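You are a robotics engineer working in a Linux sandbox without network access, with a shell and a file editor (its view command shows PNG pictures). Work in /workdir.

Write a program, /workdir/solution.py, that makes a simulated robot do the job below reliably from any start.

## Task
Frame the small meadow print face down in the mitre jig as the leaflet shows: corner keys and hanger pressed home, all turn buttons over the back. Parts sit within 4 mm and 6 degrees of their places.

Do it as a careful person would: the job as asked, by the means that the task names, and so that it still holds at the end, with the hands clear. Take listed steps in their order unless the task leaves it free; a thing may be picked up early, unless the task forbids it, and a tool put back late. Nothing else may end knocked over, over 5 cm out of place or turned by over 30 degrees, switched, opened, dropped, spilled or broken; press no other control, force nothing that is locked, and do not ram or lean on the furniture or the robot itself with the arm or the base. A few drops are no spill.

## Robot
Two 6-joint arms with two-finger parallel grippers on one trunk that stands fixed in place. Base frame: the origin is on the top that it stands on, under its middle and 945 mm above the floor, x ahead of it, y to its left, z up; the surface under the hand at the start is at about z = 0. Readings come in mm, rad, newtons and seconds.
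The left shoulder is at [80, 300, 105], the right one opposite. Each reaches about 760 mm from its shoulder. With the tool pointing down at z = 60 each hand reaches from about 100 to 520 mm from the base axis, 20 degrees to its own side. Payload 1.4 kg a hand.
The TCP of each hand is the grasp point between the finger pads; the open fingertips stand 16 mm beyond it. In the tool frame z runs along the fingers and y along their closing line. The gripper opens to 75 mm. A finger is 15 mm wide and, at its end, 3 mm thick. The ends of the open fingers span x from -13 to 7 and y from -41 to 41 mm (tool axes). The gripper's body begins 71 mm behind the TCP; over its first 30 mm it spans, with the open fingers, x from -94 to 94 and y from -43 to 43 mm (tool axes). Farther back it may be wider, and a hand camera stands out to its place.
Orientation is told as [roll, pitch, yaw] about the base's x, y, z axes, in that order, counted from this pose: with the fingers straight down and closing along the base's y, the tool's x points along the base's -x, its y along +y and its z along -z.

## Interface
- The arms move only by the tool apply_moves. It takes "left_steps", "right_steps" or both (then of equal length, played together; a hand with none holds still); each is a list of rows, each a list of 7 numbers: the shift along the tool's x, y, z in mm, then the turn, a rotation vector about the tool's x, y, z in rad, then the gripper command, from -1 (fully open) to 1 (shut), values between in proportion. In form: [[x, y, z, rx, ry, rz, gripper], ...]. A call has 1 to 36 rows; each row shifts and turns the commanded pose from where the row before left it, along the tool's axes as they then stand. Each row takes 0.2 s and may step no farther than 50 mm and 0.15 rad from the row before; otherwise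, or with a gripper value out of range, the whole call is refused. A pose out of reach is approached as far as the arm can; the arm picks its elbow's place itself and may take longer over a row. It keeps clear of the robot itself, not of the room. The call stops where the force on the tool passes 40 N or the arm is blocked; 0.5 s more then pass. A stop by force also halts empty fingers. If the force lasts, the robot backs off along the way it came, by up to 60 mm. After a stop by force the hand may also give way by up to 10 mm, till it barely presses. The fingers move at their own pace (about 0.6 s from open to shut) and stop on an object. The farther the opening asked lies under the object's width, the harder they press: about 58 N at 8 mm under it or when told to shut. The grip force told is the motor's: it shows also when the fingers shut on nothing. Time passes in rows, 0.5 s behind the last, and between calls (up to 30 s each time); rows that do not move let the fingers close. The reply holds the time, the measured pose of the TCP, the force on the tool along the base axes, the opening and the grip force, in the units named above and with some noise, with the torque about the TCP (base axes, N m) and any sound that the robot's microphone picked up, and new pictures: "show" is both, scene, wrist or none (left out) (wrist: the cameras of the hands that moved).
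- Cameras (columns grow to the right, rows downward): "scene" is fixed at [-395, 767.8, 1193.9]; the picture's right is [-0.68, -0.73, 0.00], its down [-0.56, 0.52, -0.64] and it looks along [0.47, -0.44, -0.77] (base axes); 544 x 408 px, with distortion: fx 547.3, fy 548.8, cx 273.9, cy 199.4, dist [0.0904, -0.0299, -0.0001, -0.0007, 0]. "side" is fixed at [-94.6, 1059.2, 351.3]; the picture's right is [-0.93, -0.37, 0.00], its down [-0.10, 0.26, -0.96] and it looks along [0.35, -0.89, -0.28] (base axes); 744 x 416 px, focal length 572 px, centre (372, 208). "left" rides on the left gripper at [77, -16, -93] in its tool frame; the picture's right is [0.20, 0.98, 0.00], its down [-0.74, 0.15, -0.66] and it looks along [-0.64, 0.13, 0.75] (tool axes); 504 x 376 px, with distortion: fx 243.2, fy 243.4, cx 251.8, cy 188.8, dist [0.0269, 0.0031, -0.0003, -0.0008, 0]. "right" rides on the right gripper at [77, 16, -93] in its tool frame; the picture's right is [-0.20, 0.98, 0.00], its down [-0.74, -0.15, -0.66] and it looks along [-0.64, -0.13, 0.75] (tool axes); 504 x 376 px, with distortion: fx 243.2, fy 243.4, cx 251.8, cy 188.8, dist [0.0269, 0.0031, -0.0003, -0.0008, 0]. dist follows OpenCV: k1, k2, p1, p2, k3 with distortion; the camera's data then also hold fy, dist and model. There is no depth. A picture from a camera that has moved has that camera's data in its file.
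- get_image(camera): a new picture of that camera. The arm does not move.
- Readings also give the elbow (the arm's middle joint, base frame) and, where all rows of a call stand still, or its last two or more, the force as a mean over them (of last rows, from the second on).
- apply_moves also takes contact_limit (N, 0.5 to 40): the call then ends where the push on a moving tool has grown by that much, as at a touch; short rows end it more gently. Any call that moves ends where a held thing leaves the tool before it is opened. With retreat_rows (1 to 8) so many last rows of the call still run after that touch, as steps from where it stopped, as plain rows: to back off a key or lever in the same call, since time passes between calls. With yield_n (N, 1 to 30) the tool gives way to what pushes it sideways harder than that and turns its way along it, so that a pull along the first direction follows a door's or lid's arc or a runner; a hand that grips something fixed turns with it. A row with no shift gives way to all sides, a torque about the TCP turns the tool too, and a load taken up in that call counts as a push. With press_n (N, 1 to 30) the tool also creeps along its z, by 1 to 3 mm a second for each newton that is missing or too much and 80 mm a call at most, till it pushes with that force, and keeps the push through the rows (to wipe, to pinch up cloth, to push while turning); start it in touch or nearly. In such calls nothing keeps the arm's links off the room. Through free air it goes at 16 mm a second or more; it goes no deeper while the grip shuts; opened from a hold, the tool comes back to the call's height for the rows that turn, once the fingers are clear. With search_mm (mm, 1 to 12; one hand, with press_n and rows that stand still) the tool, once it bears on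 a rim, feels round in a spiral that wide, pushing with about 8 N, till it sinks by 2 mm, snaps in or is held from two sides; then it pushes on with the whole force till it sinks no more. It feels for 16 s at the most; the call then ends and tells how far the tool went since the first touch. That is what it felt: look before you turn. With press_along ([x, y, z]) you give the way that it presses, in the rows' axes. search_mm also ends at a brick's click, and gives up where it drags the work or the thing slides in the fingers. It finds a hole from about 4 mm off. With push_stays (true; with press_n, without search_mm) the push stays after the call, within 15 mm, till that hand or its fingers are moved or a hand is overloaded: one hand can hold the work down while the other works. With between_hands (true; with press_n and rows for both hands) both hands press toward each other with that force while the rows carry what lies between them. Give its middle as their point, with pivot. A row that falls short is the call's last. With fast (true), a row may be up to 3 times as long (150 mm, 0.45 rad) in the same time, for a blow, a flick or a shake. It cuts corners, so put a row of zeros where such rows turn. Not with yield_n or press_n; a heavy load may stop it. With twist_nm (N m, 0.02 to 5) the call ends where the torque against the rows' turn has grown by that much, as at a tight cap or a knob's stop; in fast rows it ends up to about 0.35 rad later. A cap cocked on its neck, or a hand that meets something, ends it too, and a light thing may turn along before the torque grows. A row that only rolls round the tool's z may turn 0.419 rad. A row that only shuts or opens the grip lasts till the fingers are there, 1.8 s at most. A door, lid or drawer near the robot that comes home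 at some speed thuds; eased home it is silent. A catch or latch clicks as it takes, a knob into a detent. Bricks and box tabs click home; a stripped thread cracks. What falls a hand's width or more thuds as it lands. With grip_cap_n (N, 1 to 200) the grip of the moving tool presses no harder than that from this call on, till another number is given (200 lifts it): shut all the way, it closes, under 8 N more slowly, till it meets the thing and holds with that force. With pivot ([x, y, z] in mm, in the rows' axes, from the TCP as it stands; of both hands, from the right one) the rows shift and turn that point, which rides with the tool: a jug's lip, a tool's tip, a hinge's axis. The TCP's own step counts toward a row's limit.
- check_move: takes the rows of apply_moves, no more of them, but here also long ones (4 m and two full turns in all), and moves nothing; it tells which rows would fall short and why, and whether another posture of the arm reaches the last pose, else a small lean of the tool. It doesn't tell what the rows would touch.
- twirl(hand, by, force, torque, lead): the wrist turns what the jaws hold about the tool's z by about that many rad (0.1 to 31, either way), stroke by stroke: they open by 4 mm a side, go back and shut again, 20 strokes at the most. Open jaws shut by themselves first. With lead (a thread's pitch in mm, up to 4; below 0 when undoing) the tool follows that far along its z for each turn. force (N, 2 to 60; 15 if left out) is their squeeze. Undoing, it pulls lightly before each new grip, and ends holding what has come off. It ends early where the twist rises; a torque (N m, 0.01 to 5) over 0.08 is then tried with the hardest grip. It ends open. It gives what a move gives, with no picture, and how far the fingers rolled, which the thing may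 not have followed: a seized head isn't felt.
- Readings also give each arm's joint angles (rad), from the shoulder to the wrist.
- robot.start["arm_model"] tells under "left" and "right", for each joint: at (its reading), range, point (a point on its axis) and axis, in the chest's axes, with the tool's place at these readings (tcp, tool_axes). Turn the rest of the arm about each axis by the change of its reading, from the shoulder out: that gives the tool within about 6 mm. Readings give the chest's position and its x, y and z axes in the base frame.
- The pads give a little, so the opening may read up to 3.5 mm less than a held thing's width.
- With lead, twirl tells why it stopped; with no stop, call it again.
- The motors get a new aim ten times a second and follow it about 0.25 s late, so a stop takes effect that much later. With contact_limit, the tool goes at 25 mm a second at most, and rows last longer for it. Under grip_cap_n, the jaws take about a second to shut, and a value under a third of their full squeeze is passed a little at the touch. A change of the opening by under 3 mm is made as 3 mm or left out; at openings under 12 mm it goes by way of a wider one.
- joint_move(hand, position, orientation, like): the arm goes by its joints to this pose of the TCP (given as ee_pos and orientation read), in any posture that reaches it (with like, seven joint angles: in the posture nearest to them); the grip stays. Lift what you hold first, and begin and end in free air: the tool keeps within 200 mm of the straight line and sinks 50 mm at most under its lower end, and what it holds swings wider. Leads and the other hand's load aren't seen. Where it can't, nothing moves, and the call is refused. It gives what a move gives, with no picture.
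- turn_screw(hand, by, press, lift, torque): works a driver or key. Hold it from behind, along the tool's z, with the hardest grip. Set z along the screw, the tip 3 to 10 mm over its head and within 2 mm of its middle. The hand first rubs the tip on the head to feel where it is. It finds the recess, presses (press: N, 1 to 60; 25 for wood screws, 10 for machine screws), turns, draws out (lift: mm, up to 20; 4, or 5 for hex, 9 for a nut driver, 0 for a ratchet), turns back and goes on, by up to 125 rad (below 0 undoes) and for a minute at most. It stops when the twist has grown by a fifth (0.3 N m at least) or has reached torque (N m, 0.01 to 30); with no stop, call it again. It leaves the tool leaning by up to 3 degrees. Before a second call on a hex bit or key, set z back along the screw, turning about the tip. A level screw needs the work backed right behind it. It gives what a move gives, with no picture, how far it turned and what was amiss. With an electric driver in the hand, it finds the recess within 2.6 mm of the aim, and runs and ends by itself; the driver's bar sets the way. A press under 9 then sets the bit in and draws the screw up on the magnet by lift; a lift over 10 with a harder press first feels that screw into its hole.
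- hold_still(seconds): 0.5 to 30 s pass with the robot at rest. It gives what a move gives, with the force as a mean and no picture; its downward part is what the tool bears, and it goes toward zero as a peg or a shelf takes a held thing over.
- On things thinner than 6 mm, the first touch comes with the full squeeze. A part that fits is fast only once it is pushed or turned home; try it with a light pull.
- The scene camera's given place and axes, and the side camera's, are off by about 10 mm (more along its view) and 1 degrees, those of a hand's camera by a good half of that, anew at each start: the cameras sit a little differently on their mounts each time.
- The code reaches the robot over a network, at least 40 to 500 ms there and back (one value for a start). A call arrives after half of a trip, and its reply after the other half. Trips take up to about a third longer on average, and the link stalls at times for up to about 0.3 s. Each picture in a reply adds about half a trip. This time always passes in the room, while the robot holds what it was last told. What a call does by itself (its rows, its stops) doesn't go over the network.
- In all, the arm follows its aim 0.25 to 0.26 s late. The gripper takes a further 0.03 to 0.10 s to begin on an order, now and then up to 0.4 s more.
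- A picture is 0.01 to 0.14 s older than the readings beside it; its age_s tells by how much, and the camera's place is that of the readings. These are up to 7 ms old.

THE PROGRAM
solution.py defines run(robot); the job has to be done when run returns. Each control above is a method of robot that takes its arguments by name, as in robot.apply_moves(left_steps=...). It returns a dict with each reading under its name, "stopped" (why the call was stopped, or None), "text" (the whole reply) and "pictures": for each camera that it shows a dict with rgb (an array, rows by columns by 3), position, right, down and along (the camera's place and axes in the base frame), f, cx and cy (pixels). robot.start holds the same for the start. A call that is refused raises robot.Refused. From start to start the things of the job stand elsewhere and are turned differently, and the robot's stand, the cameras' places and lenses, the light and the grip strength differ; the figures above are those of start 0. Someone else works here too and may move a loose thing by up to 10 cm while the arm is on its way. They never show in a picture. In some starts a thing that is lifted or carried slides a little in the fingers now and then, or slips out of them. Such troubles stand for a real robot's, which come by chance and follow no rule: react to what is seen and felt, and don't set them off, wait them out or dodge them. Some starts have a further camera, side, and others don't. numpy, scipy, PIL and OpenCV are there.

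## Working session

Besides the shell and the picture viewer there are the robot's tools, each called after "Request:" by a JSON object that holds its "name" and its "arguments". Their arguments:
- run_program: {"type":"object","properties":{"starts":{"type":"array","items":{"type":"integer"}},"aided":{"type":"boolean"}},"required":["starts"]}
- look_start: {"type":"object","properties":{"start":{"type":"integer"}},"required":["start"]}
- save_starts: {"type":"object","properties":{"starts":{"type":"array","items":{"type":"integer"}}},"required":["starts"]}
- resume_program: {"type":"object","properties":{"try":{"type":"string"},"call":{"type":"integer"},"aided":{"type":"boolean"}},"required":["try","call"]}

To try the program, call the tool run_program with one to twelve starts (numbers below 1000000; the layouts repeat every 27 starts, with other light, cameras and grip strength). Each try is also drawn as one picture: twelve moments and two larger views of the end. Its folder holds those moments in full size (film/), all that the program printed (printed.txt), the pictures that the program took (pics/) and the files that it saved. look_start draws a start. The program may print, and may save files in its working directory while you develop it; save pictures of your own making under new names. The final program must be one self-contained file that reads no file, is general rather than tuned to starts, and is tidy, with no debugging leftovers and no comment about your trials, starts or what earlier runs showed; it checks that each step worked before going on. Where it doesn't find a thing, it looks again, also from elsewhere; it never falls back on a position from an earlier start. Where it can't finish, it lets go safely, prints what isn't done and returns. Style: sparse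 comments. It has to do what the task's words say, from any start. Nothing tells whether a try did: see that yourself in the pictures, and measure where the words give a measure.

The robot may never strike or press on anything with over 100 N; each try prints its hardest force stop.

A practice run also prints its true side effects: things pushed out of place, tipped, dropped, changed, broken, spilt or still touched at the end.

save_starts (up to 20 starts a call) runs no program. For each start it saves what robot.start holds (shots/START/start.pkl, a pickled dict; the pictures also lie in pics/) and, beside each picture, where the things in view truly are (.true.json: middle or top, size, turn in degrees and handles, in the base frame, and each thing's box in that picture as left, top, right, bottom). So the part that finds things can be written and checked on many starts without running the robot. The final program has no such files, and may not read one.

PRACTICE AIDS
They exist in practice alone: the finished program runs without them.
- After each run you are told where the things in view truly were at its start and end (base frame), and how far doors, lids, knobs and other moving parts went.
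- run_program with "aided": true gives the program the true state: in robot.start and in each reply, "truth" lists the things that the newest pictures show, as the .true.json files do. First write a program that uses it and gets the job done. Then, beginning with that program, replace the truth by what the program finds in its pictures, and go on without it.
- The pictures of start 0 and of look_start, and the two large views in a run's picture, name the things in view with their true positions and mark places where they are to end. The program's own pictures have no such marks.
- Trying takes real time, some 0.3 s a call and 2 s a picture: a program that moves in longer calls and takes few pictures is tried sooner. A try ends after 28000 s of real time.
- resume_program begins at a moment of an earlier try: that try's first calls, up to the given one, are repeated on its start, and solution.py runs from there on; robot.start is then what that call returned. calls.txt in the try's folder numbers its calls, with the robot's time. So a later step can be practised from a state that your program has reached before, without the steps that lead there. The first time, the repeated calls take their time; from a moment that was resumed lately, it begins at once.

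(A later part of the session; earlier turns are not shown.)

```bash
cd /workdir && cat src/a_geometry.py src/b_vision.py src/c_kinematics.py
```

```text
"""Frames the small meadow print face down in the mitre jig, as the leaflet shows.

Lengths are in mm, poses are 4 x 4 matrices in the base frame with z = 0 on the bench.
"""
import itertools
from collections import Counter

import cv2
import numpy as np
from scipy.spatial import ConvexHull
from scipy.spatial.transform import Rotation

# ---------------------------------------------------------------- geometry

norm = np.linalg.norm
rad = np.radians
DOWN = np.diag([-1., 1., -1.])
UP = np.array([0., 0., 1.])


class Failed(Exception):
    """A step did not work."""


def rot(v):
    return cv2.Rodrigues(np.array(v, float))[0]


def rotvec(R):
    return Rotation.from_matrix(R).as_rotvec()


def pose(p=(0, 0, 0), R=np.eye(3)):
    T = np.eye(4)
    T[:3, :3], T[:3, 3] = R, p
    return T


def inv(T):
    return pose(-T[:3, :3].T @ T[:3, 3], T[:3, :3].T)


def app(T, X):
    return np.asarray(X, float) @ T[:3, :3].T + T[:3, 3]


def twist(v):
    return pose(v[:3], rot(v[3:]))


def untwist(T):
    return np.r_[T[:3, 3], rotvec(T[:3, :3])]


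def shift(x=0., y=0., z=0.):
    return pose((x, y, z))


def turn(x=0., y=0., z=0.):
    """Turns by these degrees about x, then y, then z."""
    return pose(R=rot([0, 0, rad(z)]) @ rot([0, rad(y), 0]) @ rot([rad(x), 0, 0]))


def flat(x, y, z=0., yaw=0.):
    return shift(x, y, z) @ turn(z=yaw)


def yaw_of(T):
    return np.degrees(np.arctan2(T[1, 0], T[0, 0]))


def wrap(a, period=360.):
    return (a + period / 2) % period - period / 2


def downward(p, yaw=0., pitch=0., roll=0.):
    """Tool pose with the fingers down; pitch swings them away from the camera's side."""
    return pose(p) @ turn(roll, -pitch, yaw) @ pose(R=DOWN)


def blend(A, B, t):
    return pose(A[:3, 3] + t * (B[:3, 3] - A[:3, 3]), A[:3, :3] @ rot(t * rotvec(A[:3, :3].T @ B[:3, :3])))


def apart(A, B):
    """Distance and angle in degrees between two poses."""
    c = (np.trace(A[:3, :3].T @ B[:3, :3]) - 1) / 2
    return norm(A[:3, 3] - B[:3, 3]), np.degrees(np.arccos(np.clip(c, -1, 1)))


def ramp(x, a, b):
    return np.clip((x - a) / (b - a), 0, 1)


def robust_fit(fun, x, scale, prior, iters=3, weights=1.):
    """Gauss-Newton with Cauchy weights and a prior around zero; gives x, residuals, information."""
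    for _ in range(iters):
        r = fun(x)
        J = np.stack([(fun(x + e) - r) / 1e-4 for e in np.eye(len(x)) * 1e-4], 1)
        w = weights / (1 + (r / scale) ** 2)
        H = J.T @ (J * w[:, None])
        x = x - np.linalg.solve(H + np.diag(1 / prior ** 2), J.T @ (w * r) + x / prior ** 2)
    return x, fun(x), H


# ---------------------------------------------------------------- pictures and model fitting

def grab(im, uv):
    shape = uv.shape[:-1]
    uv = uv.reshape(shape[0], -1, 2).astype(np.float32)
    out = cv2.remap(im, uv[..., 0], uv[..., 1], cv2.INTER_LINEAR, borderMode=cv2.BORDER_REPLICATE)
    return out.reshape(shape + im.shape[2:])


def covered(D, balls):
    """Which rays from the origin meet one of these balls (x, y, z, radius)."""
    C = balls[:, :3]
    return (D @ C.T / norm(D, axis=-1)[..., None] > np.sqrt(np.maximum((C * C).sum(1) - balls[:, 3] ** 2, 0))).any(-1)


class Picture:
    """A hand camera's picture, with maps of how much each pixel looks like each material."""

    def __init__(self, data, mount, opening, T=np.eye(4)):
        self.f = np.array([data['f'], data.get('fy', data['f'])])
        self.c = np.array([data['cx'], data['cy']])
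        self.k = np.array(data.get('dist', np.zeros(5)), float)
        self.T, self.mount, self.opening = T, mount, opening
        self.im = data['rgb'].astype(np.float32)
        self.size = np.array(self.im.shape[1::-1])
        own = self.hand_mask()
        grey = np.median(self.im[cv2.erode(own, np.ones((15, 15))) > 0], 0) + 4
        self.hidden = cv2.dilate(own, np.ones((7, 7))).astype(np.float32)
        smooth = (cv2.GaussianBlur(self.im, (0, 0), .7) + 4) * grey.mean() / grey * [.985, .985, 1.03]
        r, g, b = np.log(smooth).transpose(2, 0, 1).astype(np.float32)
        self.red, self.warm, self.light = r - g, g - b, g - np.log(grey.mean())
        yellow = np.maximum(ramp(g - b, .42, .62) * ramp(r - g, .62, .52), ramp(g - b - 1.5 * abs(r - g), .1, .2)) * ramp(r - g, -.15, -.05)
        self.maps = {
            'blue': ramp(b - r, .2, .36),
            'yellow': yellow,
            'wood': ramp(r - g - .7 * np.clip(g - b, -.06, .1), .075, .155) * (1 - yellow),
            'finger': ramp(self.light, .62, .42) * ramp(np.hypot(r - g, g - b + .04), .2, .12),
        }
        self.maps['solid'] = self.maps['wood'] + yellow
        self.maps['metal'] = 1 - self.maps['solid']
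        self.maps['slot'] = -self.light
        glare = ramp(cv2.GaussianBlur(self.im, (0, 0), .7).max(2), 205, 225) * ramp(g - b, -.02, .02)
        pale = np.maximum(glare, .45 * ramp(g - b, .12, .26))
        self.maps['brass'] = np.maximum(yellow, pale * cv2.dilate(cv2.erode(yellow, np.ones((2, 2))), np.ones((25, 25))))

    def project(self, X):
        x, y = X[..., 0] / X[..., 2], X[..., 1] / X[..., 2]
        r, k = np.minimum(x * x + y * y, 3), self.k
        g = 1 + r * (k[0] + r * (k[1] + r * k[4]))
        return np.stack([x * g + 2 * k[2] * x * y + k[3] * (r + 2 * x * x),
                         y * g + k[2] * (r + 2 * y * y) + 2 * k[3] * x * y], -1) * self.f + self.c

    def ray(self, uv):
        uv = np.asarray(uv, float)
        X = np.concatenate([(uv - self.c) / self.f, np.ones(uv.shape[:-1] + (1,))], -1)
        for _ in range(4):
            X[..., :2] += (uv - self.project(X)) / self.f
        return X

    def on_level(self, uv, z):
        d = self.ray(uv) @ self.T[:3, :3].T
        return self.T[:3, 3] + d * ((z - self.T[2, 3]) / np.minimum(d[..., 2:], -1e-3))

    def pixels(self, X):
        """Pixels of points in the base frame, and which of them are in sight."""
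        C = app(inv(self.T), X)
        front = C[..., 2] > 15
        C[..., 2] = np.maximum(C[..., 2], 15)
        uv = self.project(C)
        return uv, front & (uv > 3).all(-1) & (uv < self.size - 4).all(-1) & (grab(self.hidden, uv) < .5)

    def read(self, image, X):
        uv, seen = self.pixels(X)
        return np.where(seen, grab(self.maps[image] if isinstance(image, str) else image, uv), np.nan)

    def hand_mask(self):
        mask = np.zeros(self.im.shape[:2], np.uint8)
        parts = [(P + [0, self.opening / 2, 0]) * [1, s, 1] for P in FINGER_PARTS for s in (1, -1)]
        parts.append(np.array([(x, y, z) for x, z in ((9, -58), (9, -90), (-60, -58), (-60, -100))
                               for y in (-self.opening / 2 - 27, self.opening / 2 + 27)]))
        for P in parts:
            uv = self.project(app(inv(self.mount), P))
            cv2.fillConvexPoly(mask, cv2.convexHull(uv.round().astype(np.int32)), 1)
        return mask

    def hide(self, balls):
        D = self.ray(np.stack(np.meshgrid(np.arange(2, self.size[0], 4), np.arange(2, self.size[1], 4)), -1))
        mask = covered(D, moved(inv(self.T), balls)).astype(np.float32)
        self.hidden = np.maximum(self.hidden, cv2.resize(mask, tuple(self.size)))

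    def blobs(self, material, least):
        mask = (self.maps[material] > .5) & (self.hidden < .5)
        n, labels, stats, _ = cv2.connectedComponentsWithStats(mask.astype(np.uint8))
        return [np.argwhere(labels == i)[:, ::-1].astype(float) for i in range(1, n) if stats[i, 4] >= least]


def hull(V):
    e = ConvexHull(V).equations
    return e[np.unique(e.round(4), axis=0, return_index=True)[1]]


def cast(H, origin, D, grow=0.):
    """Distance along each ray to a convex solid."""
    d = D @ H[:, :3].T
    t = -(H[:, :3] @ origin + H[:, 3] - grow) / np.where(abs(d) < 1e-9, 1e-9, d)
    near, far = np.where(d < 0, t, -np.inf).max(-1), np.where(d >= 0, t, np.inf).min(-1)
    return np.where((near < far) & (near > 0), near, np.inf)


def ring(points, z):
    return [(x, y, z) for x, y in points]


def rect(x0, x1, y0, y1, inset=0.):
    (x0, x1), (y0, y1) = sorted((x0, x1)), sorted((y0, y1))
    return [(x0 + inset, y0 + inset), (x1 - inset, y0 + inset), (x1 - inset, y1 - inset), (x0 + inset, y1 - inset)]


def circle(r, x=0., y=0., n=16):
    return [(x + r * np.cos(a), y + r * np.sin(a)) for a in np.arange(n) * 2 * np.pi / n]


def prism(points, z0, z1):
    return ring(points, z0), ring(points, z1)


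class Shape:
    """Convex solids of known materials; their outlines are what is matched in pictures."""

    def __init__(self):
        self.edges, self.kinds, self.solids = np.zeros((0, 2, 3)), np.array([], str), []

    def add(self, material, *rings, edges=True):
        rings = [np.array(r, float) for r in rings]
        self.solids.append((hull(np.vstack(rings)), material))
        if edges:
            E = [(r[i - 1], r[i]) for r in rings for i in range(len(r))]
            E += [pair for a, b in zip(rings, rings[1:]) for pair in zip(a, b)]
            self.edges = np.concatenate([self.edges, [e for e in E if norm(e[1] - e[0]) > .1]])
            self.kinds = np.concatenate([self.kinds, [material] * (len(self.edges) - len(self.kinds))])
        return self

    def join(self, other, T=np.eye(4), edges=True):
        self.solids += [(H @ inv(T), m) for H, m in other.solids]
        if edges:
            self.edges = np.concatenate([self.edges, app(T, other.edges)])
            self.kinds = np.concatenate([self.kinds, other.kinds])
        return self

    def among(self, T, others):
        """This shape at T, together with the solids of other (shape, pose) pairs that may hide it."""
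        scene = Shape().join(self)
        for shape, at in others:
            scene.join(shape, inv(T) @ at, False)
        return scene

    def seen_material(self, T, D):
        """Material met by camera rays D; T takes the shape into the camera's frame."""
        origin, D = inv(T)[:3, 3], D @ T[:3, :3]
        depth = [cast(H, origin, D) for H, _ in self.solids] + [np.full(len(D), 1e9)]
        return np.array([m for _, m in self.solids] + ['none'])[np.argmin(depth, 0)]

    def outline(self, pic, T, gap=3.):
        """Visible points where a material ends: points, pixels, outward normals, their edges' numbers."""
        ends = app(T, self.edges)
        ends[..., 2] = np.maximum(ends[..., 2], 15)
        count = np.clip(norm(pic.project(ends[:, 1]) - pic.project(ends[:, 0]), axis=1) / gap, 1, 100).astype(int)
        i = np.repeat(np.arange(len(count)), count)
        t = np.concatenate([(np.arange(n) + .5) / n for n in count])
        along = self.edges[i, 1] - self.edges[i, 0]
        X = self.edges[i, 0] + along * t[:, None]
        C = app(T, X)
        C[:, 2] = np.maximum(C[:, 2], 1)
        uv = pic.project(C)
        d = pic.project(C + along @ T[:3, :3].T * 1e-4) - uv
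        N = d[:, ::-1] * [1, -1] / (norm(d, axis=1)[:, None] + 1e-12)
        ok = (C[:, 2] > 15) & (uv > 4).all(1) & (uv < pic.size - 5).all(1) & (grab(pic.hidden, uv) < .5)
        origin = inv(T)[:3, 3]
        depth = norm(X - origin, axis=1)
        for H, _ in self.solids:
            ok[ok] = cast(H, origin, (X[ok] - origin) / depth[ok, None], -.03) > depth[ok] - .4
        X, uv, N, i = X[ok], uv[ok], N[ok], i[ok]
        a, b, far_a, far_b = [self.seen_material(T, pic.ray(uv + k * N)) == self.kinds[i] for k in (-.3, .3, -2, 2)]
        ok = (a != b) & (far_a == a) & (far_b == b)
        return X[ok], uv[ok], (N * np.where(a, 1, -1)[:, None])[ok], i[ok]


def find_edges(pic, uv, N, kinds, reach, avoid_hand=True):
    """Seeks along each normal for the step at which the material ends."""
    ks = np.arange(-reach - 3, reach + 3.01, .5)
    P = uv[:, None] + ks[None, :, None] * N[:, None]
    side = N[:, None, ::-1] * [1, -1]
    colour = (grab(pic.im, P) + grab(pic.im, P + side) + grab(pic.im, P - side)) / 3
    step = norm(colour[:, 8:-4] - colour[:, 4:-8], axis=2)
    inside = np.zeros(P.shape[:2], np.float32)
    for kind in set(kinds):
        inside[kinds == kind] = grab(pic.maps[kind], P[kinds == kind]) if kind in pic.maps else -.1 * ks
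    score = np.sqrt(step) * np.clip(inside[:, 2:-10] - inside[:, 11:-1], 0, 1) * np.exp(-.5 * (ks[6:-6] / reach) ** 2)
    if avoid_hand:
        score *= grab(pic.hidden, P[:, 6:-6]) < .5
    score[:, 1:-1] *= (step[:, 1:-1] >= step[:, 2:]) & (step[:, 1:-1] > step[:, :-2])
    k, j = score[:, 1:-1].argmax(1) + 1, np.arange(len(uv))
    a, b, c = step[j, k - 1], step[j, k], step[j, k + 1]
    offset = ks[6:-6][k] + np.clip(.25 * (a - c) / np.minimum(a - 2 * b + c, -1e-6), -.5, .5)
    return score[j, k] > 1.3, uv + offset[:, None] * N


class Fit:
    """Pose of a shape in some pictures; slack is the expected error in x, y, z (mm) and about them (degrees)."""

    def __init__(self, pics, shape, T, slack, reaches=(10, 6, 3, 2)):
        slack = np.r_[slack[:3], rad(slack[3:])]
        free = slack > 0
        x = np.zeros(free.sum())
        self.T, self.share, self.count = T, 0., 0

        def posed(x):
            v = np.zeros(6)
            v[free] = x
            return T @ twist(v)

        for reach in reaches:
            found, sought, met, weights = [], [], [], []
            for pic in pics:
                X, uv, N, i = shape.outline(pic, inv(pic.T) @ posed(x))
                if len(X):
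                    kinds = shape.kinds[i]
                    ok, at = find_edges(pic, uv, N, kinds, reach)
                    weights += list(1 / (.1 * np.bincount(i[ok])[i[ok]] + .2))  # the points of one edge err together
                    found.append((pic, inv(pic.T), X[ok], N[ok], at[ok]))
                    sought += list(kinds)
                    met += list(kinds[ok])
            if sum(len(f[2]) for f in found) < 8:
                self.share, self.count = 0., 0
                return

            def errors(x):
                P = posed(x)
                return np.concatenate([((pic.project(app(C @ P, X)) - at) * N).sum(1) for pic, C, X, N, at in found])

            x, r, self.information = robust_fit(errors, x, reach / 4, slack[free], weights=np.array(weights))
            self.T, self.count = posed(x), int((abs(r) < 1).sum())
            met = np.array(met)[abs(r) < 1]
            self.share = min([self.count / len(sought)] + [((met == k).sum() + 8) / sought.count(k) + .1 for k in set(sought)])


def best_fit(pics, shape, starts, slack, reaches=(6, 4, 3, 2), good=.85):
    """The first good fit from these starting poses, or else the best."""
    best = None
    for T in starts:
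        fit = Fit(pics, shape, T, slack, reaches)
        best = fit if best is None or fit.share > best.share + .02 else best
        if best.share > good:
            break
    return best


# ---------------------------------------------------------------- the gripper as its camera sees it

FINGER_OUTER = np.array([(5.2, 3.67, 12.1), (5.4, 7.49, -10.4), (5.4, 8.59, -14.4), (5.7, 17.86, -37), (5.2, 24, -50.8)])
FINGER_INNER = np.array([(3.5, .56, 15.2), (-5.7, .6, 15.5), (-9.5, .59, 11.9), (-18.7, .5, .9), (-34.5, 1.56, -16.6),
                         (-50.3, 2.6, -34.7)])
FINGER_PARTS = [np.array([(5.5, 0, 16), (-6, 0, 16), (5.5, 3, 16), (-6, 3, 16), (5.5, 0, -14), (5.5, 8.6, -14),
                          (-32, 1, -14), (-32, 6, -14)]),
                np.array([(5.5, 0, -14), (5.5, 8.6, -14), (-32, 1, -14), (5.5, 1, -62), (5.5, 25, -62), (5.5, 24, -50),
                          (-72, 3, -58)])]
TIP = 16.


def nominal_mount(side):
    along = np.array([-.644, .133 * side, .753])
    right = np.array([along[1], -along[0], 0]) / norm(along[:2])
    along /= norm(along)
    return pose((77, -16 * side, -93), np.stack([right, np.cross(along, right), along], 1))


def fit_mount(pics, side):
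    """The camera's pose on the gripper, from the outlines of the empty fingers."""
    x, t = np.zeros(6), (np.arange(12)[:, None] + .5) / 12
    for reach in (45, 30, 20, 10, 5, 3, 2):
        found, T = [], inv(nominal_mount(side) @ twist(x))
        for pic, sign, (line, out) in itertools.product(pics, (1, -1), ((FINGER_OUTER, 1), (FINGER_INNER, -1))):
            line = (line + [0, pic.opening / 2, 0]) * [1, sign, 1]
            X = np.vstack([a + (b - a) * t for a, b in zip(line, line[1:])])
            uv = pic.project(app(T, X))
            d = pic.project(app(T, X + np.repeat(np.diff(line, axis=0), len(t), 0) * 1e-3)) - uv
            N = d[:, ::-1] * [1, -1] / norm(d, axis=1)[:, None]
            N *= np.sign(N[:, :1]) * sign * out
            ok, at = find_edges(pic, uv, N, np.full(len(X), 'finger'), reach, False)
            ok &= (at > 2).all(1) & (at < pic.size - 3).all(1)
            found.append((pic, X[ok], N[ok], at[ok]))

        def errors(x):
            T = inv(nominal_mount(side) @ twist(x))
            return np.concatenate([((pic.project(app(T, X)) - at) * N).sum(1) for pic, X, N, at in found])

        x, r, H = robust_fit(errors, x, reach / 4, np.r_[[6.] * 3, [.015] * 3] / max(1, reach / 5))
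    return nominal_mount(side) @ twist(x), (abs(r) < 1).sum() / (216 * len(pics))


# ---------------------------------------------------------------- kinematics

UPPER, FORE, BEND = 264., np.hypot(245, 60), np.arctan2(60, 245)
WRIST_TO_TCP = np.array([44., 0., 166.3])
LOW = np.array([-2.4, -1.45, .5, -1.5, -1.5, -2.03])
HIGH = np.array([2.4, 2., 2.95, 1.5, 1.5, 2.03])


def joints_for(side, T):
    """Joint angles of an ideal arm at a tool pose; None beyond its reach."""
    R = T[:3, :3]
    w = T[:3, 3] - R @ WRIST_TO_TCP - [60, 300 * side, 105]
    azimuth = np.arctan2(w[1], w[0])
    R = rot([0, 0, -azimuth]) @ R
    swing, pitch = np.arcsin(np.clip(R[1, 2], -1, 1)), np.arctan2(R[0, 2], -R[2, 2])
    M = (rot([0, -pitch, 0]) @ rot([swing, 0, 0]) @ DOWN).T @ R
    r, h = np.hypot(w[0], w[1]) - 20 - 74 * np.sin(pitch), w[2] + 74 * np.cos(pitch)
    c = (UPPER ** 2 + r * r + h * h - FORE ** 2) / (2 * UPPER * np.hypot(r, h))
    if abs(c) > 1:
        return None
    shoulder = np.arctan2(r, h) - np.arccos(c)
    elbow = np.arctan2(r - UPPER * np.sin(shoulder), h - UPPER * np.cos(shoulder)) + BEND - shoulder
    return np.array([azimuth, shoulder, elbow, np.pi - pitch - shoulder - elbow, swing, np.arctan2(M[1, 0], M[0, 0])])


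def chain(side, q):
    """Tool pose of an ideal arm, and a point on and the direction of each joint's axis."""
    Z = rot([0, 0, q[0]])
    foot, f = np.array([60., 300 * side, 105]), q[1] + q[2] - BEND
    shoulder = foot + Z[:, 0] * 20
    elbow = shoulder + UPPER * (Z[:, 0] * np.sin(q[1]) + UP * np.cos(q[1]))
    wrist = elbow + FORE * (Z[:, 0] * np.sin(f) + UP * np.cos(f))
    B = Z @ rot([0, q[1] + q[2] + q[3] - np.pi, 0])
    centre = wrist - 74 * B[:, 2]
    R = B @ rot([q[4], 0, 0]) @ DOWN @ rot([0, 0, q[5]])
    return (pose(centre + R @ WRIST_TO_TCP, R), np.array([foot, shoulder, elbow, wrist, centre, centre]),
            np.array([UP, Z[:, 1], Z[:, 1], Z[:, 1], B[:, 0], R[:, 2]]))


def gravity(side, q):
    T, P, A = chain(side, q)
    places = np.array([P[0], (P[1] + P[2]) / 2, (P[2] + P[3]) / 2, P[3] + .74 * (P[4] - P[3]) + 30 * A[4], P[4],
                       app(T, (-35, 0, -90))])
    weights = np.triu(np.tile([0, .0144, .0096, .0046, .0039, .0059], (6, 1)))
    lever = weights @ places - weights.sum(1)[:, None] * P
    return lever[:, 0] * A[:, 1] - lever[:, 1] * A[:, 0]


def margin(q):
    return -1. if q is None else min((q - LOW).min(), (HIGH - q).min())


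class Calibration:
    """How the true tool pose follows from the motors: offsets, sag, play, and the arm's and tool's seats."""
    MEAN = np.r_[np.zeros(6), rad([0, .035, .02, .4, .55, 0]), rad([-.14, -.04, -.02, -.03, -.05, -.05]), np.zeros(6),
                 0, 0, .7, 0, 0, 0]
    SPREAD = np.r_[[.05] * 6, rad([.01, .03, .04, .25, .25, .2]), [rad(.03)] * 6,
                   1.5, 1.5, 1.5, .01, .01, 1e-5, .4, .25, .4, .002, .003, .002]

    def __init__(self, side, x=np.zeros(30)):
        self.side, self.x = side, x
        v = self.MEAN + x * self.SPREAD
        self.offset, self.sag, self.play = v[:6], v[6:12], v[12:18]
        self.base, self.tool = pose(R=rot(v[21:24])), twist(v[24:])
        home = downward((400, 300 * side, 125))
        self.base[:3, 3] = home[:3, 3] + v[18:21] - self.pose(joints_for(side, home))[:3, 3]

    def pose(self, q, way=0., load=None):
        load = gravity(self.side, q) if load is None else load
        return self.base @ chain(self.side, q + self.offset + self.sag * load + self.play * way)[0] @ self.tool

    def joints(self, T, way=0.):
        q = joints_for(self.side, inv(self.base) @ T @ inv(self.tool))
        if q is not None:
            q = q - self.offset - self.play * way
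            return q - self.sag * gravity(self.side, q)


def fit_calibration(views, jig, x):
    """Both arms' calibrations and the jig's pose; a view is (side, joints, way, jig in the tool's frame)."""
    loads = [gravity(side, q) for side, q, *_ in views]

    def unpack(x):
        return {1: Calibration(1, x[3:33]), -1: Calibration(-1, x[33:])}, jig @ flat(x[0] * 40, x[1] * 40, 0, x[2] * 8)

    def errors(x):
        arms, J = unpack(x)
        out = []
        for (side, q, way, seen), load in zip(views, loads):
            E = inv(J) @ arms[side].pose(q, way, load) @ seen
            out += [E[:3, 3] / .3, (E - E.T)[[2, 0, 1], [1, 2, 0]] / rad(.16)]
        return np.concatenate(out)

    x = robust_fit(errors, x, 1e3, np.ones(63), 1)[0]
    x = robust_fit(errors, x, 4., np.ones(63), 2)[0]
    return x, *unpack(x)
```

```bash
cd /workdir && cat src/d_models.py src/e_arm.py
```

```text
# ---------------------------------------------------------------- the kit

JIG_LEVEL = 12.
PLATE_TOP = 5.1
DEPTH, LIP = 22., 8.
LENGTHS = {'short': 178., 'long': 229.}
PIVOTS = {'short': (0.,), 'long': (-40., 40.)}
SIDES = {'right': ('short', flat(0, -99.5, 0, 0)), 'far': ('long', flat(74, 0, 0, 90)),
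         'near': ('long', flat(-74, 0, 0, -90)), 'left': ('short', flat(0, 99.5, 0, 180))}
SHEET = 63.5, 89.
THICKNESS = {'glazing': 2., 'mount': 2., 'print': 2., 'foam': 5., 'back': 3.}
RACK_SLOTS = {'print': 72.9, 'glazing': 36.9, 'foam': -.5, 'mount': -35.5, 'back': -71.8}
CORNERS = [flat(a * 74.6, b * 100.1, 0, -45 * a * b) for a in (1, -1) for b in (1, -1)]


def jig_shape():
    """Origin on the jig's floor, x along its arrow."""
    plate = (-58.6, 58.6, -84.05, 84.05)
    shape = Shape().add('blue', *prism(rect(*plate), 0, 1.6), ring(rect(*plate, 3.3), PLATE_TOP))
    for a, b in itertools.product((1, -1), repeat=2):
        for r in (a * 89.5, a * 103.5, b * 70, b * 129), (a * 44.5, a * 89.5, b * 115, b * 129):
            shape.add('blue', *prism(rect(*r), 0, 6.8), ring(rect(*r, 3.2), 10))
    for part in [(29.1, 0), (-3.4, 29.3), (-3.4, -29.3)], rect(-29.05, -3.4, -9.85, 9.85):
        shape.add('yellow', *prism(part, PLATE_TOP, PLATE_TOP + .1))
    return shape


def mitred(kind, y0, y1):
    half = LENGTHS[kind] / 2 - 15
    return [(y0 - half, y0), (half - y0, y0), (half - y1, y1), (y1 - half, y1)]


def moulding_shape(kind, buttons=True):
    """Origin under its middle, y towards the rebate."""
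    shape = Shape().add('wood', *prism(mitred(kind, -15, 9), 0, DEPTH)).add('wood', *prism(mitred(kind, 9, 15), 0, LIP))
    for x in PIVOTS[kind] if buttons else ():
        shape.join(BUTTON, shift(x, 2, DEPTH))
    return shape


def key_shape():
    """Origin under its middle, x along it."""
    shape = Shape()
    for a in (1, -1):
        shape.add('brass', ring([(0, -2), (a * 8.8, -4.2), (a * 8.8, 4.2), (0, 2)], 0),
                  *prism([(0, -3.1), (a * 10, -5.5), (a * 10, 5.5), (0, 3.1)], 3, 16))
    return shape


def sheet_shape(name):
    """Origin in the middle of its face, x towards its top, z through it to its back."""
    w, h = SHEET
    parts = [(-w, w, -h, h)] if name != 'mount' else [(-w, w, 66, h), (-w, w, -h, -66), (41.3, w, -66, 66), (-w, -41.3, -66, 66)]
    shape = Shape()
    for part in parts:
        shape.add(name, *prism(rect(*part), 0, THICKNESS[name]))
    return shape


def in_rack(name):
    return pose((0, RACK_SLOTS[name] + THICKNESS[name] / 2, 6 + SHEET[0]), np.array([[0., -1, 0], [0, 0, -1], [1, 0, 0]]))


JIG = jig_shape()
BUTTON = Shape().add('brass', *prism(rect(-4.5, 20, -4.9, 4.9), 0, 2)).add('brass', *prism(rect(8, 20, -1.5, 1.5), 2, 12))
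MOULDINGS = {kind: moulding_shape(kind) for kind in LENGTHS}
KEY = key_shape()
KEY_SLOT = Shape()
for end in 10.2, -10.2:
    KEY_SLOT.add('slot', *prism([(0, -3.4), (end, -5.75), (end, 5.75), (0, 3.4)], DEPTH, DEPTH + .1))
HOLDER = Shape().add('holder', *prism(rect(-60, 60, -94.5, 94.5), 0, 26))
SHEETS = {name: sheet_shape(name) for name in THICKNESS}
POST, POST_AT = Shape().add('metal', *prism(circle(3.87), 4.9, 5)), 22.
HANGER = Shape().add('brass', *prism(circle(9.05), 0, 9)).add('brass', *prism(rect(6, 27.9, -7.7, 7.7), 0, 2))
HANGER.add('hole', *prism(circle(4.2), 9, 9.05)).add('hole', *prism(circle(3.95, 19.8), 2, 2.05))


# ---------------------------------------------------------------- moving an arm

FRICTION = np.array([4.2, 15, 6, 7.5, 7.5, 7]) / 1000
SCATTER = np.array([1.2, 3, 6, 4, 2, 2]) / 1000
OPEN = 75.


class Slipped(Failed):
    """The held thing left the fingers."""


class Short(Failed):
    """An arm fell short of a pose."""


def box(T, x0, x1, y0, y1, z0, z1):
    """An obstacle: the pose of its middle, inverted, and its half sizes."""
    low, high = np.array([x0, y0, z0]), np.array([x1, y1, z1])
    return inv(T @ pose((low + high) / 2)), abs(high - low) / 2


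def box_gaps(balls, boxes):
    """Least distance from balls (x, y, z, radius) to each box."""
    M, half = np.array([b[0] for b in boxes]), np.array([b[1] for b in boxes])
    d = abs(balls[:, :3] @ M[:, :3, :3].transpose(0, 2, 1) + M[:, None, :3, 3]) - half[:, None]
    return (norm(np.maximum(d, 0), axis=2) + np.minimum(d.max(2), 0) - balls[:, 3]).min(1)


def ball_gap(a, b):
    return (norm(a[:, None, :3] - b[None, :, :3], axis=2) - a[:, 3:] - b[:, 3]).min()


def beads(points, radius, step):
    """Balls along a polyline."""
    points = np.array(points, float)
    P = np.vstack([np.linspace(a, b, int(norm(b - a) / step) + 2) for a, b in zip(points, points[1:])])
    return np.c_[P, np.full(len(P), radius)]


def moved(T, balls):
    return np.c_[app(T, balls[:, :3]), balls[:, 3]]


FINGER_BALLS = np.vstack([beads([(4, 1.5, -58), (4, 1.5, 14.5), (-5, 1.5, 14.5), (-33, 3, -16), (-78, 5, -60)], 1.5, 11),
                          beads([(4, 3, 3), (4, 7, -14), (4, 23, -52), (4, 23, -66), (-75, 20, -66)], 1.5, 14)])


class Arm:
    def __init__(self, job, name):
        self.job, self.name, self.side = job, name, 1 if name == 'left' else -1
        self.cal, self.mount = Calibration(self.side), nominal_mount(self.side)
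        self.fix, self.way, self.droop, self.q = np.eye(4), np.zeros(6), np.zeros(6), None
        self.gap, self.load, self.hold = OPEN, None, np.eye(4)
        self.update(job.robot.start)
        self.aim, self.aim_known = self.read, False
        self.body = np.array([(x, y, -82, 24) for x in (-72, -40, -8) for y in (-22, 22)] +
                             [(-44, 0, -118, 34), (77, -16 * self.side, -97, 21), (35, -8 * self.side, -105, 16)], float)

    def update(self, reply):
        self.read = pose(reply[self.name + '_ee_pos'], Rotation.from_euler('xyz', reply[self.name + '_orientation']).as_matrix() @ DOWN)
        q = joints_for(self.side, self.read)
        if self.q is not None:
            self.way = np.clip(self.way + (q - self.q) / .0024, -1, 1)
        self.q, self.opening = q, reply[self.name + '_opening']
        self.force = np.array(reply[self.name + '_contact_force'])

    @property
    def T(self):
        return self.fix @ self.cal.pose(self.q, self.way)

    @property
    def other(self):
        return self.job.right if self.side > 0 else self.job.left

    def joints(self, T, way=0.):
        return self.cal.joints(inv(self.fix) @ T, way)

    # clearance

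    def hand_balls(self, gap=None):
        fingers = FINGER_BALLS + [0, (self.gap if gap is None else gap) / 2, 0, 0]
        return np.vstack([fingers, fingers * [1, -1, 1, 1], self.body])

    def balls(self, q, gap=None, loaded=True):
        T, P, A = chain(self.side, q + self.cal.offset)
        links = [[(*P[4], 36), (*(P[4] + 48 * A[4]), 36), (*(P[3] + 40 * A[4]), 32)],
                 np.c_[np.linspace(P[3], P[2], 6), [40, 36, 36, 40, 45, 50]], np.c_[np.linspace(P[2], P[1], 5), [45] * 5]]
        hand = self.hand_balls(gap)
        if loaded and self.load:
            hand = np.vstack([hand, moved(self.hold, self.load.kind.balls)])
        return moved(self.fix @ self.cal.base, np.vstack([moved(T, hand)] + links))

    def clearance(self, q, gap=None, skip=(), other=True):
        """Least distance from the arm and its load to the room, the robot's mast and the other arm."""
        if margin(q) < 0:
            return -np.inf
        B, skip = self.balls(q, gap), (*skip, self.load)
        least = min(box_gaps(B[:-1], [b for name, b in self.job.obstacles.items() if name not in skip]).min(),
                    (norm(B[:, :2], axis=1) - B[:, 3]).min() - 65,
                    ball_gap(B[:-14], np.array([(60, 300 * self.side, z, 62) for z in (20, 70, 115)])))
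        return min(least, ball_gap(B, self.other.balls(self.other.q)) - 10) if other else least

    def room(self, T, gap=None, skip=(), other=False):
        return self.clearance(self.joints(T), gap, skip, other)

    # rows

    def send(self, aims, gap=None):
        """Plays these commanded poses."""
        self.gap = self.gap if gap is None else gap
        grip = float(np.clip(1 - 2 * self.gap / OPEN, -1, 1))
        path = [self.aim]
        for aim in aims:
            distance, angle = apart(path[-1], aim)
            n, last = int(max(distance / 45, angle / 8)) + 1, path[-1]
            path += [blend(last, aim, (i + 1) / n) for i in range(n)]
        rows = [[*map(float, untwist(inv(a) @ b)), grip] for a, b in zip(path, path[1:])]
        for i in range(0, len(rows), 36):
            reply = self.job.call('apply_moves', **{self.name + '_steps': rows[i:i + 36]})
            if reply['stopped'] or any('reach' in key for key in reply):
                self.aim, self.aim_known = self.read, False
                if 'left the tool' in (reply['stopped'] or ''):
                    raise Slipped(f'something slipped out of the {self.name} hand')
                raise Short(f"the {self.name} arm was stopped: {reply['stopped'] or 'out of reach'}")
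        self.aim = path[-1]

    def aim_at(self, q):
        return chain(self.side, np.clip(q, LOW - .03, HIGH + .03))[0]

    def lag(self):
        """How far each joint's command leads it, beyond what holds it against gravity."""
        return joints_for(self.side, self.aim) - self.q - self.droop

    def follow(self, qs, learn=True):
        """Goes through these joint angles, leading each joint by its friction."""
        lead, aims, first, last = np.clip(self.lag() / FRICTION, -1, 1), [], self.q, self.q
        for q in qs:
            lead = np.clip(lead + (q - last) / .002, -1, 1)
            aims.append(self.aim_at(q + self.droop + lead * FRICTION))
            last = q
        self.send(aims + aims[-1:])
        if learn:
            self.droop = self.droop + .4 * (abs(self.q - first) > .015) * np.clip(self.lag() - lead * FRICTION, -.02, .02)

    def settle(self, T, across=.5, height=.8, angle=.8, point=(0, 0, TIP), tries=14, way=UP):
        """Brings a point of the tool to its place in small steps, by the joints that are likeliest to get it there."""
        weights = np.diag(1 / np.r_[across, across, height, [rad(angle)] * 3])
        weights[:2, 2] = -way[:2] / way[2] / across
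        for _ in range(tries):
            now = self.T
            e = weights @ np.r_[app(T, point) - app(now, point), rotvec(T[:3, :3] @ now[:3, :3].T)]
            if max(norm(e[:2]), abs(e[2]), norm(e[3:])) < 1:
                return True
            ideal, P, A = chain(self.side, self.q + self.cal.offset)
            J = weights @ np.c_[np.cross(A, app(ideal, point) - P), A].T
            options = []
            for used in list(itertools.product((False, True), repeat=6))[1:]:
                dq = np.zeros(6)
                dq[list(used)] = np.linalg.lstsq(J[:, used], e, rcond=None)[0]
                scatter = np.minimum(SCATTER, .4 * SCATTER + .4 * abs(dq)) * used
                options.append((norm(e - J @ dq) ** 2 + norm(J * scatter) ** 2, dq))
            dq = min(options, key=lambda o: o[0])[1]
            lag, sign = self.lag(), np.sign(dq)
            lag = np.where(dq == 0, lag, sign * np.clip(lag * sign, .8 * FRICTION, FRICTION + .02))
            self.send([self.aim_at(self.q + self.droop + lag + dq)] * 2)
        return False

    def dip(self, T, point, rise, depth):
        """Lowers a point of the tool through its place at T by the shoulder alone, while friction holds the other joints."""
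        q, shoulder = self.joints(T), np.eye(6)[1]
        _, P, A = chain(self.side, q + self.cal.offset)
        way = np.cross(A[1], app(T, point) - P[1])
        start = self.fix @ self.cal.pose(q + shoulder * rise / way[2])
        self.move(start, 8)
        n = _S['calls']  # DEV
        self.settle(start, .35, 1.6, 1, point, 18, way)
        e = app(self.T, point) - app(T, point); say('dip', _S['calls'] - n, e - way * e[2] / way[2], e[2]); q0 = self.q  # DEV
        angle = (app(T, point)[2] - depth - app(self.T, point)[2]) / way[2] + FRICTION[1]
        rest = self.q + self.droop + self.lag() / 2
        self.send([self.aim_at(rest + shoulder * (angle - self.lag()[1] / 2) * t) for t in (0, .4, .7, 1, 1)])
        e = app(self.T, point) - app(T, point); say('dipped', e - way * e[2] / way[2], e[2], (self.q - q0) * 1000, self.force)  # DEV

    def wiggle(self, T, radius, turns=2, start=None):
        """Circles on the way to a pose, so that friction holds neither the joints nor a part that is being set in."""
        angles = np.arange(8 * turns + 3) * np.pi / 4
        radii = radius * np.minimum(1, np.minimum(angles + .8, angles[-1] - angles) / 2.3)
        centres = [T if start is None else blend(start, T, t) for t in ramp(angles, 0, angles[-8])]
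        qs = [self.joints(shift(r * np.cos(a), r * np.sin(a)) @ centre) for r, a, centre in zip(radii, angles, centres)]
        if min(map(margin, qs)) < -.03:
            return self.move(T)
        self.send([self.aim_at(q + self.droop) for q in qs])

    def line(self, T, step=25., start=None):
        start = self.T if start is None else start
        distance, angle = apart(start, T)
        n = int(max(distance / step, angle / min(6, step / 2))) + 1
        return [self.joints(blend(start, T, (i + 1) / n)) for i in range(n)]

    def move(self, T, step=15.):
        """Straight to a pose, without looking for obstacles."""
        qs = self.line(T, step)
        if min(map(margin, qs)) < -.03:
            raise Failed(f'the {self.name} arm cannot reach')
        self.follow(qs)

    def above(self, T, height):
        """The pose so much higher, leaning forward where the arm is at its end."""
        heading = rad(self.heading_to(T[:3, 3]))
        for lean in range(0, 50, 4):
            goal = pose(T[:3, 3] + UP * height, rot(rad(lean) * np.array([np.sin(heading), -np.cos(heading), 0])) @ T[:3, :3])
            if margin(self.joints(goal)) > .01:
                return goal
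        raise Failed(f'the {self.name} arm cannot rise')

    def lift(self, height, step=15.):
        first = shift(z=min(height, 25)) @ self.T
        if height > 25 and margin(self.joints(first)) > 0:
            return self.follow(self.line(first, step) + self.line(self.above(self.T, height), step, first))
        return self.move(self.above(self.T, height), step)

    def fingers(self, gap):
        self.send([self.aim] * 3, gap)

    def push(self, force):
        """Bears down till something snaps home or the force is reached, and comes back."""
        start, depth = self.aim, 0.
        while not self.job.snapped and self.force[2] < force and depth < 85:
            depth += np.clip((force - self.force[2]) / 1.2, 3, 12)
            self.send([shift(z=-depth) @ start] * 3)
            say('push', depth, self.force, app(self.T, (0, 0, TIP)), self.job.snapped)
        self.send([shift(z=-depth * t) @ start for t in (.7, .4, .1)])

    def renew_aim(self):
        """A stop or a push leaves the commanded pose unknown; this sets it anew, in free air."""
        if not self.aim_known:
            angles = Rotation.from_matrix(self.read[:3, :3] @ DOWN).as_euler('xyz')
            aim = self.read
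            self.job.call('joint_move', hand=self.name, position=aim[:3, 3].tolist(), orientation=angles.tolist(),
                          like=self.job.reply[self.name + '_joint angles'])
            self.aim, self.aim_known = aim, True

    # planning

    def between(self, a, b):
        n = int(max(abs(b - a).max() / .09, apart(chain(self.side, a)[0], chain(self.side, b)[0])[0] / 28)) + 1
        return [a + (b - a) * (i + 1) / n for i in range(n)]

    def route(self, goal, skip=()):
        """Legs of joint angles that lead to the goal, clear of everything."""
        start = self.q
        ends = self.clearance(np.clip(start, LOW, HIGH), skip=skip), self.clearance(goal, skip=skip)
        if ends[1] < 0:
            raise Failed(f'the {self.name} arm has no room at its goal')
        near = [chain(self.side, q)[0][:3, 3] for q in (start, goal)]

        def free(qs):
            for q in qs:
                if margin(q) < -.035:
                    return False
                p = chain(self.side, q)[0][:3, 3]
                need = min([18] + [e - 3 + .15 * norm(p - at) for e, at in zip(ends, near)])
                if self.clearance(np.clip(q, LOW, HIGH), skip=skip) < need:
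                    return False
            return True

        line = self.line(self.fix @ self.cal.pose(goal))
        if free(line) and abs(np.diff([start] + line, axis=0)).max() < .3:
            return [line]
        if free(self.between(start, goal)):
            return [self.between(start, goal)]
        trees = [(start, None)], [(goal, None)]
        for i in range(1500):
            spread = .15 + i / 400
            target = np.clip(start + (goal - start) * self.job.random.random() +
                             self.job.random.normal(0, spread, 6) * [1, .8, .8, 1, .6, 1], LOW + .12, HIGH - .12)
            joined = []
            for tree in trees:
                node = min(tree, key=lambda n: norm(n[0] - target))
                if free(self.between(node[0], target)[::-1]):
                    tree.append((target, node))
                    joined.append(tree[-1])
            if len(joined) == 2:
                path = []
                for node in joined:
                    path.reverse()
                    while node:
                        path.append(node[0])
                        node = node[1]
                legs, i = [], 0
                while i < len(path) - 1:
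                    j = next(j for j in range(len(path) - 1, i, -1) if j <= i + 1 or free(self.between(path[i], path[j])))
                    legs.append(self.between(path[i], path[j]))
                    i = j
                return legs
        raise Failed(f'the {self.name} arm finds no way')

    def travel(self, T, skip=()):
        if apart(self.T, T)[0] > 90:
            self.fix = np.eye(4)
        if self.other.in_way(self, T):
            self.other.park()
        self.go(self.joints(T), skip)

    def go(self, q, skip=()):
        for last in False, False, True:
            try:
                self.renew_aim()
                for leg in self.route(q, skip):
                    self.follow(leg)
                return
            except Short:
                if last:
                    raise

    def in_way(self, mover, T):
        if self.load is not None or margin(mover.joints(T)) < 0:
            return False
        return ball_gap(mover.balls(mover.joints(T)), self.balls(self.q)) < 60

    def park(self):
        q = np.array([.3 * self.side, -.55, 1.85, 1.35, 0, 0])
        if abs(self.q - q).max() > .1:
            self.go(q)

    # looking

    def look(self):
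        self.send([self.aim])
        data = self.job.call('get_image', camera=self.name)['pictures'][self.name]
        pic = Picture(data, self.mount, self.opening, self.T @ self.mount)
        pic.data, self.picture = data, pic
        pic.hide(np.vstack([self.balls(self.q)[-14:], self.other.balls(self.other.q, loaded=False)]))
        return pic

    def viewpoint(self, target, distance, heading, tilt, roll=0., ahead=20.):
        """Tool pose whose camera has the target this far off, in the free part of its picture."""
        R = downward((0, 0, 0), heading, tilt, roll)[:3, :3]
        ray = R @ np.array([-np.sin(rad(ahead)), .06 * self.side, np.cos(rad(ahead))])
        return pose(np.asarray(target) - ray * distance - R @ self.mount[:3, 3], R)

    def heading_to(self, p):
        return np.degrees(np.arctan2(p[1] - 300 * self.side, p[0] - 60))

    def view(self, target, distance, heading=None, tilt=0., ahead=20.):
        """Goes to the nearest possible viewpoint to the one asked for, and takes a picture."""
        self.gap = self.gap if self.load else OPEN
        heading = self.heading_to(target) if heading is None else heading
        options = itertools.product((0, 15, -15, 30, -30, 50, -50, 75, -75, 105, -105, 180), (0, -15, 10, 20, 32, 45),
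                                    (0, 25, 55, 90), (0, -12, 12))
        for dh, dt, dd, da in sorted(options, key=lambda o: abs(o[0]) + 2 * abs(o[1]) + .7 * o[2] + 1.5 * abs(o[3])):
            T = self.viewpoint(target, distance + dd, heading + dh, tilt + dt, 0, ahead + da)
            if margin(self.joints(T)) > .03 and self.room(T, other=self.other.load is not None) > 14:
                self.travel(T)
                return self.job.look(self)
        raise Failed(f'the {self.name} arm cannot look there')
```

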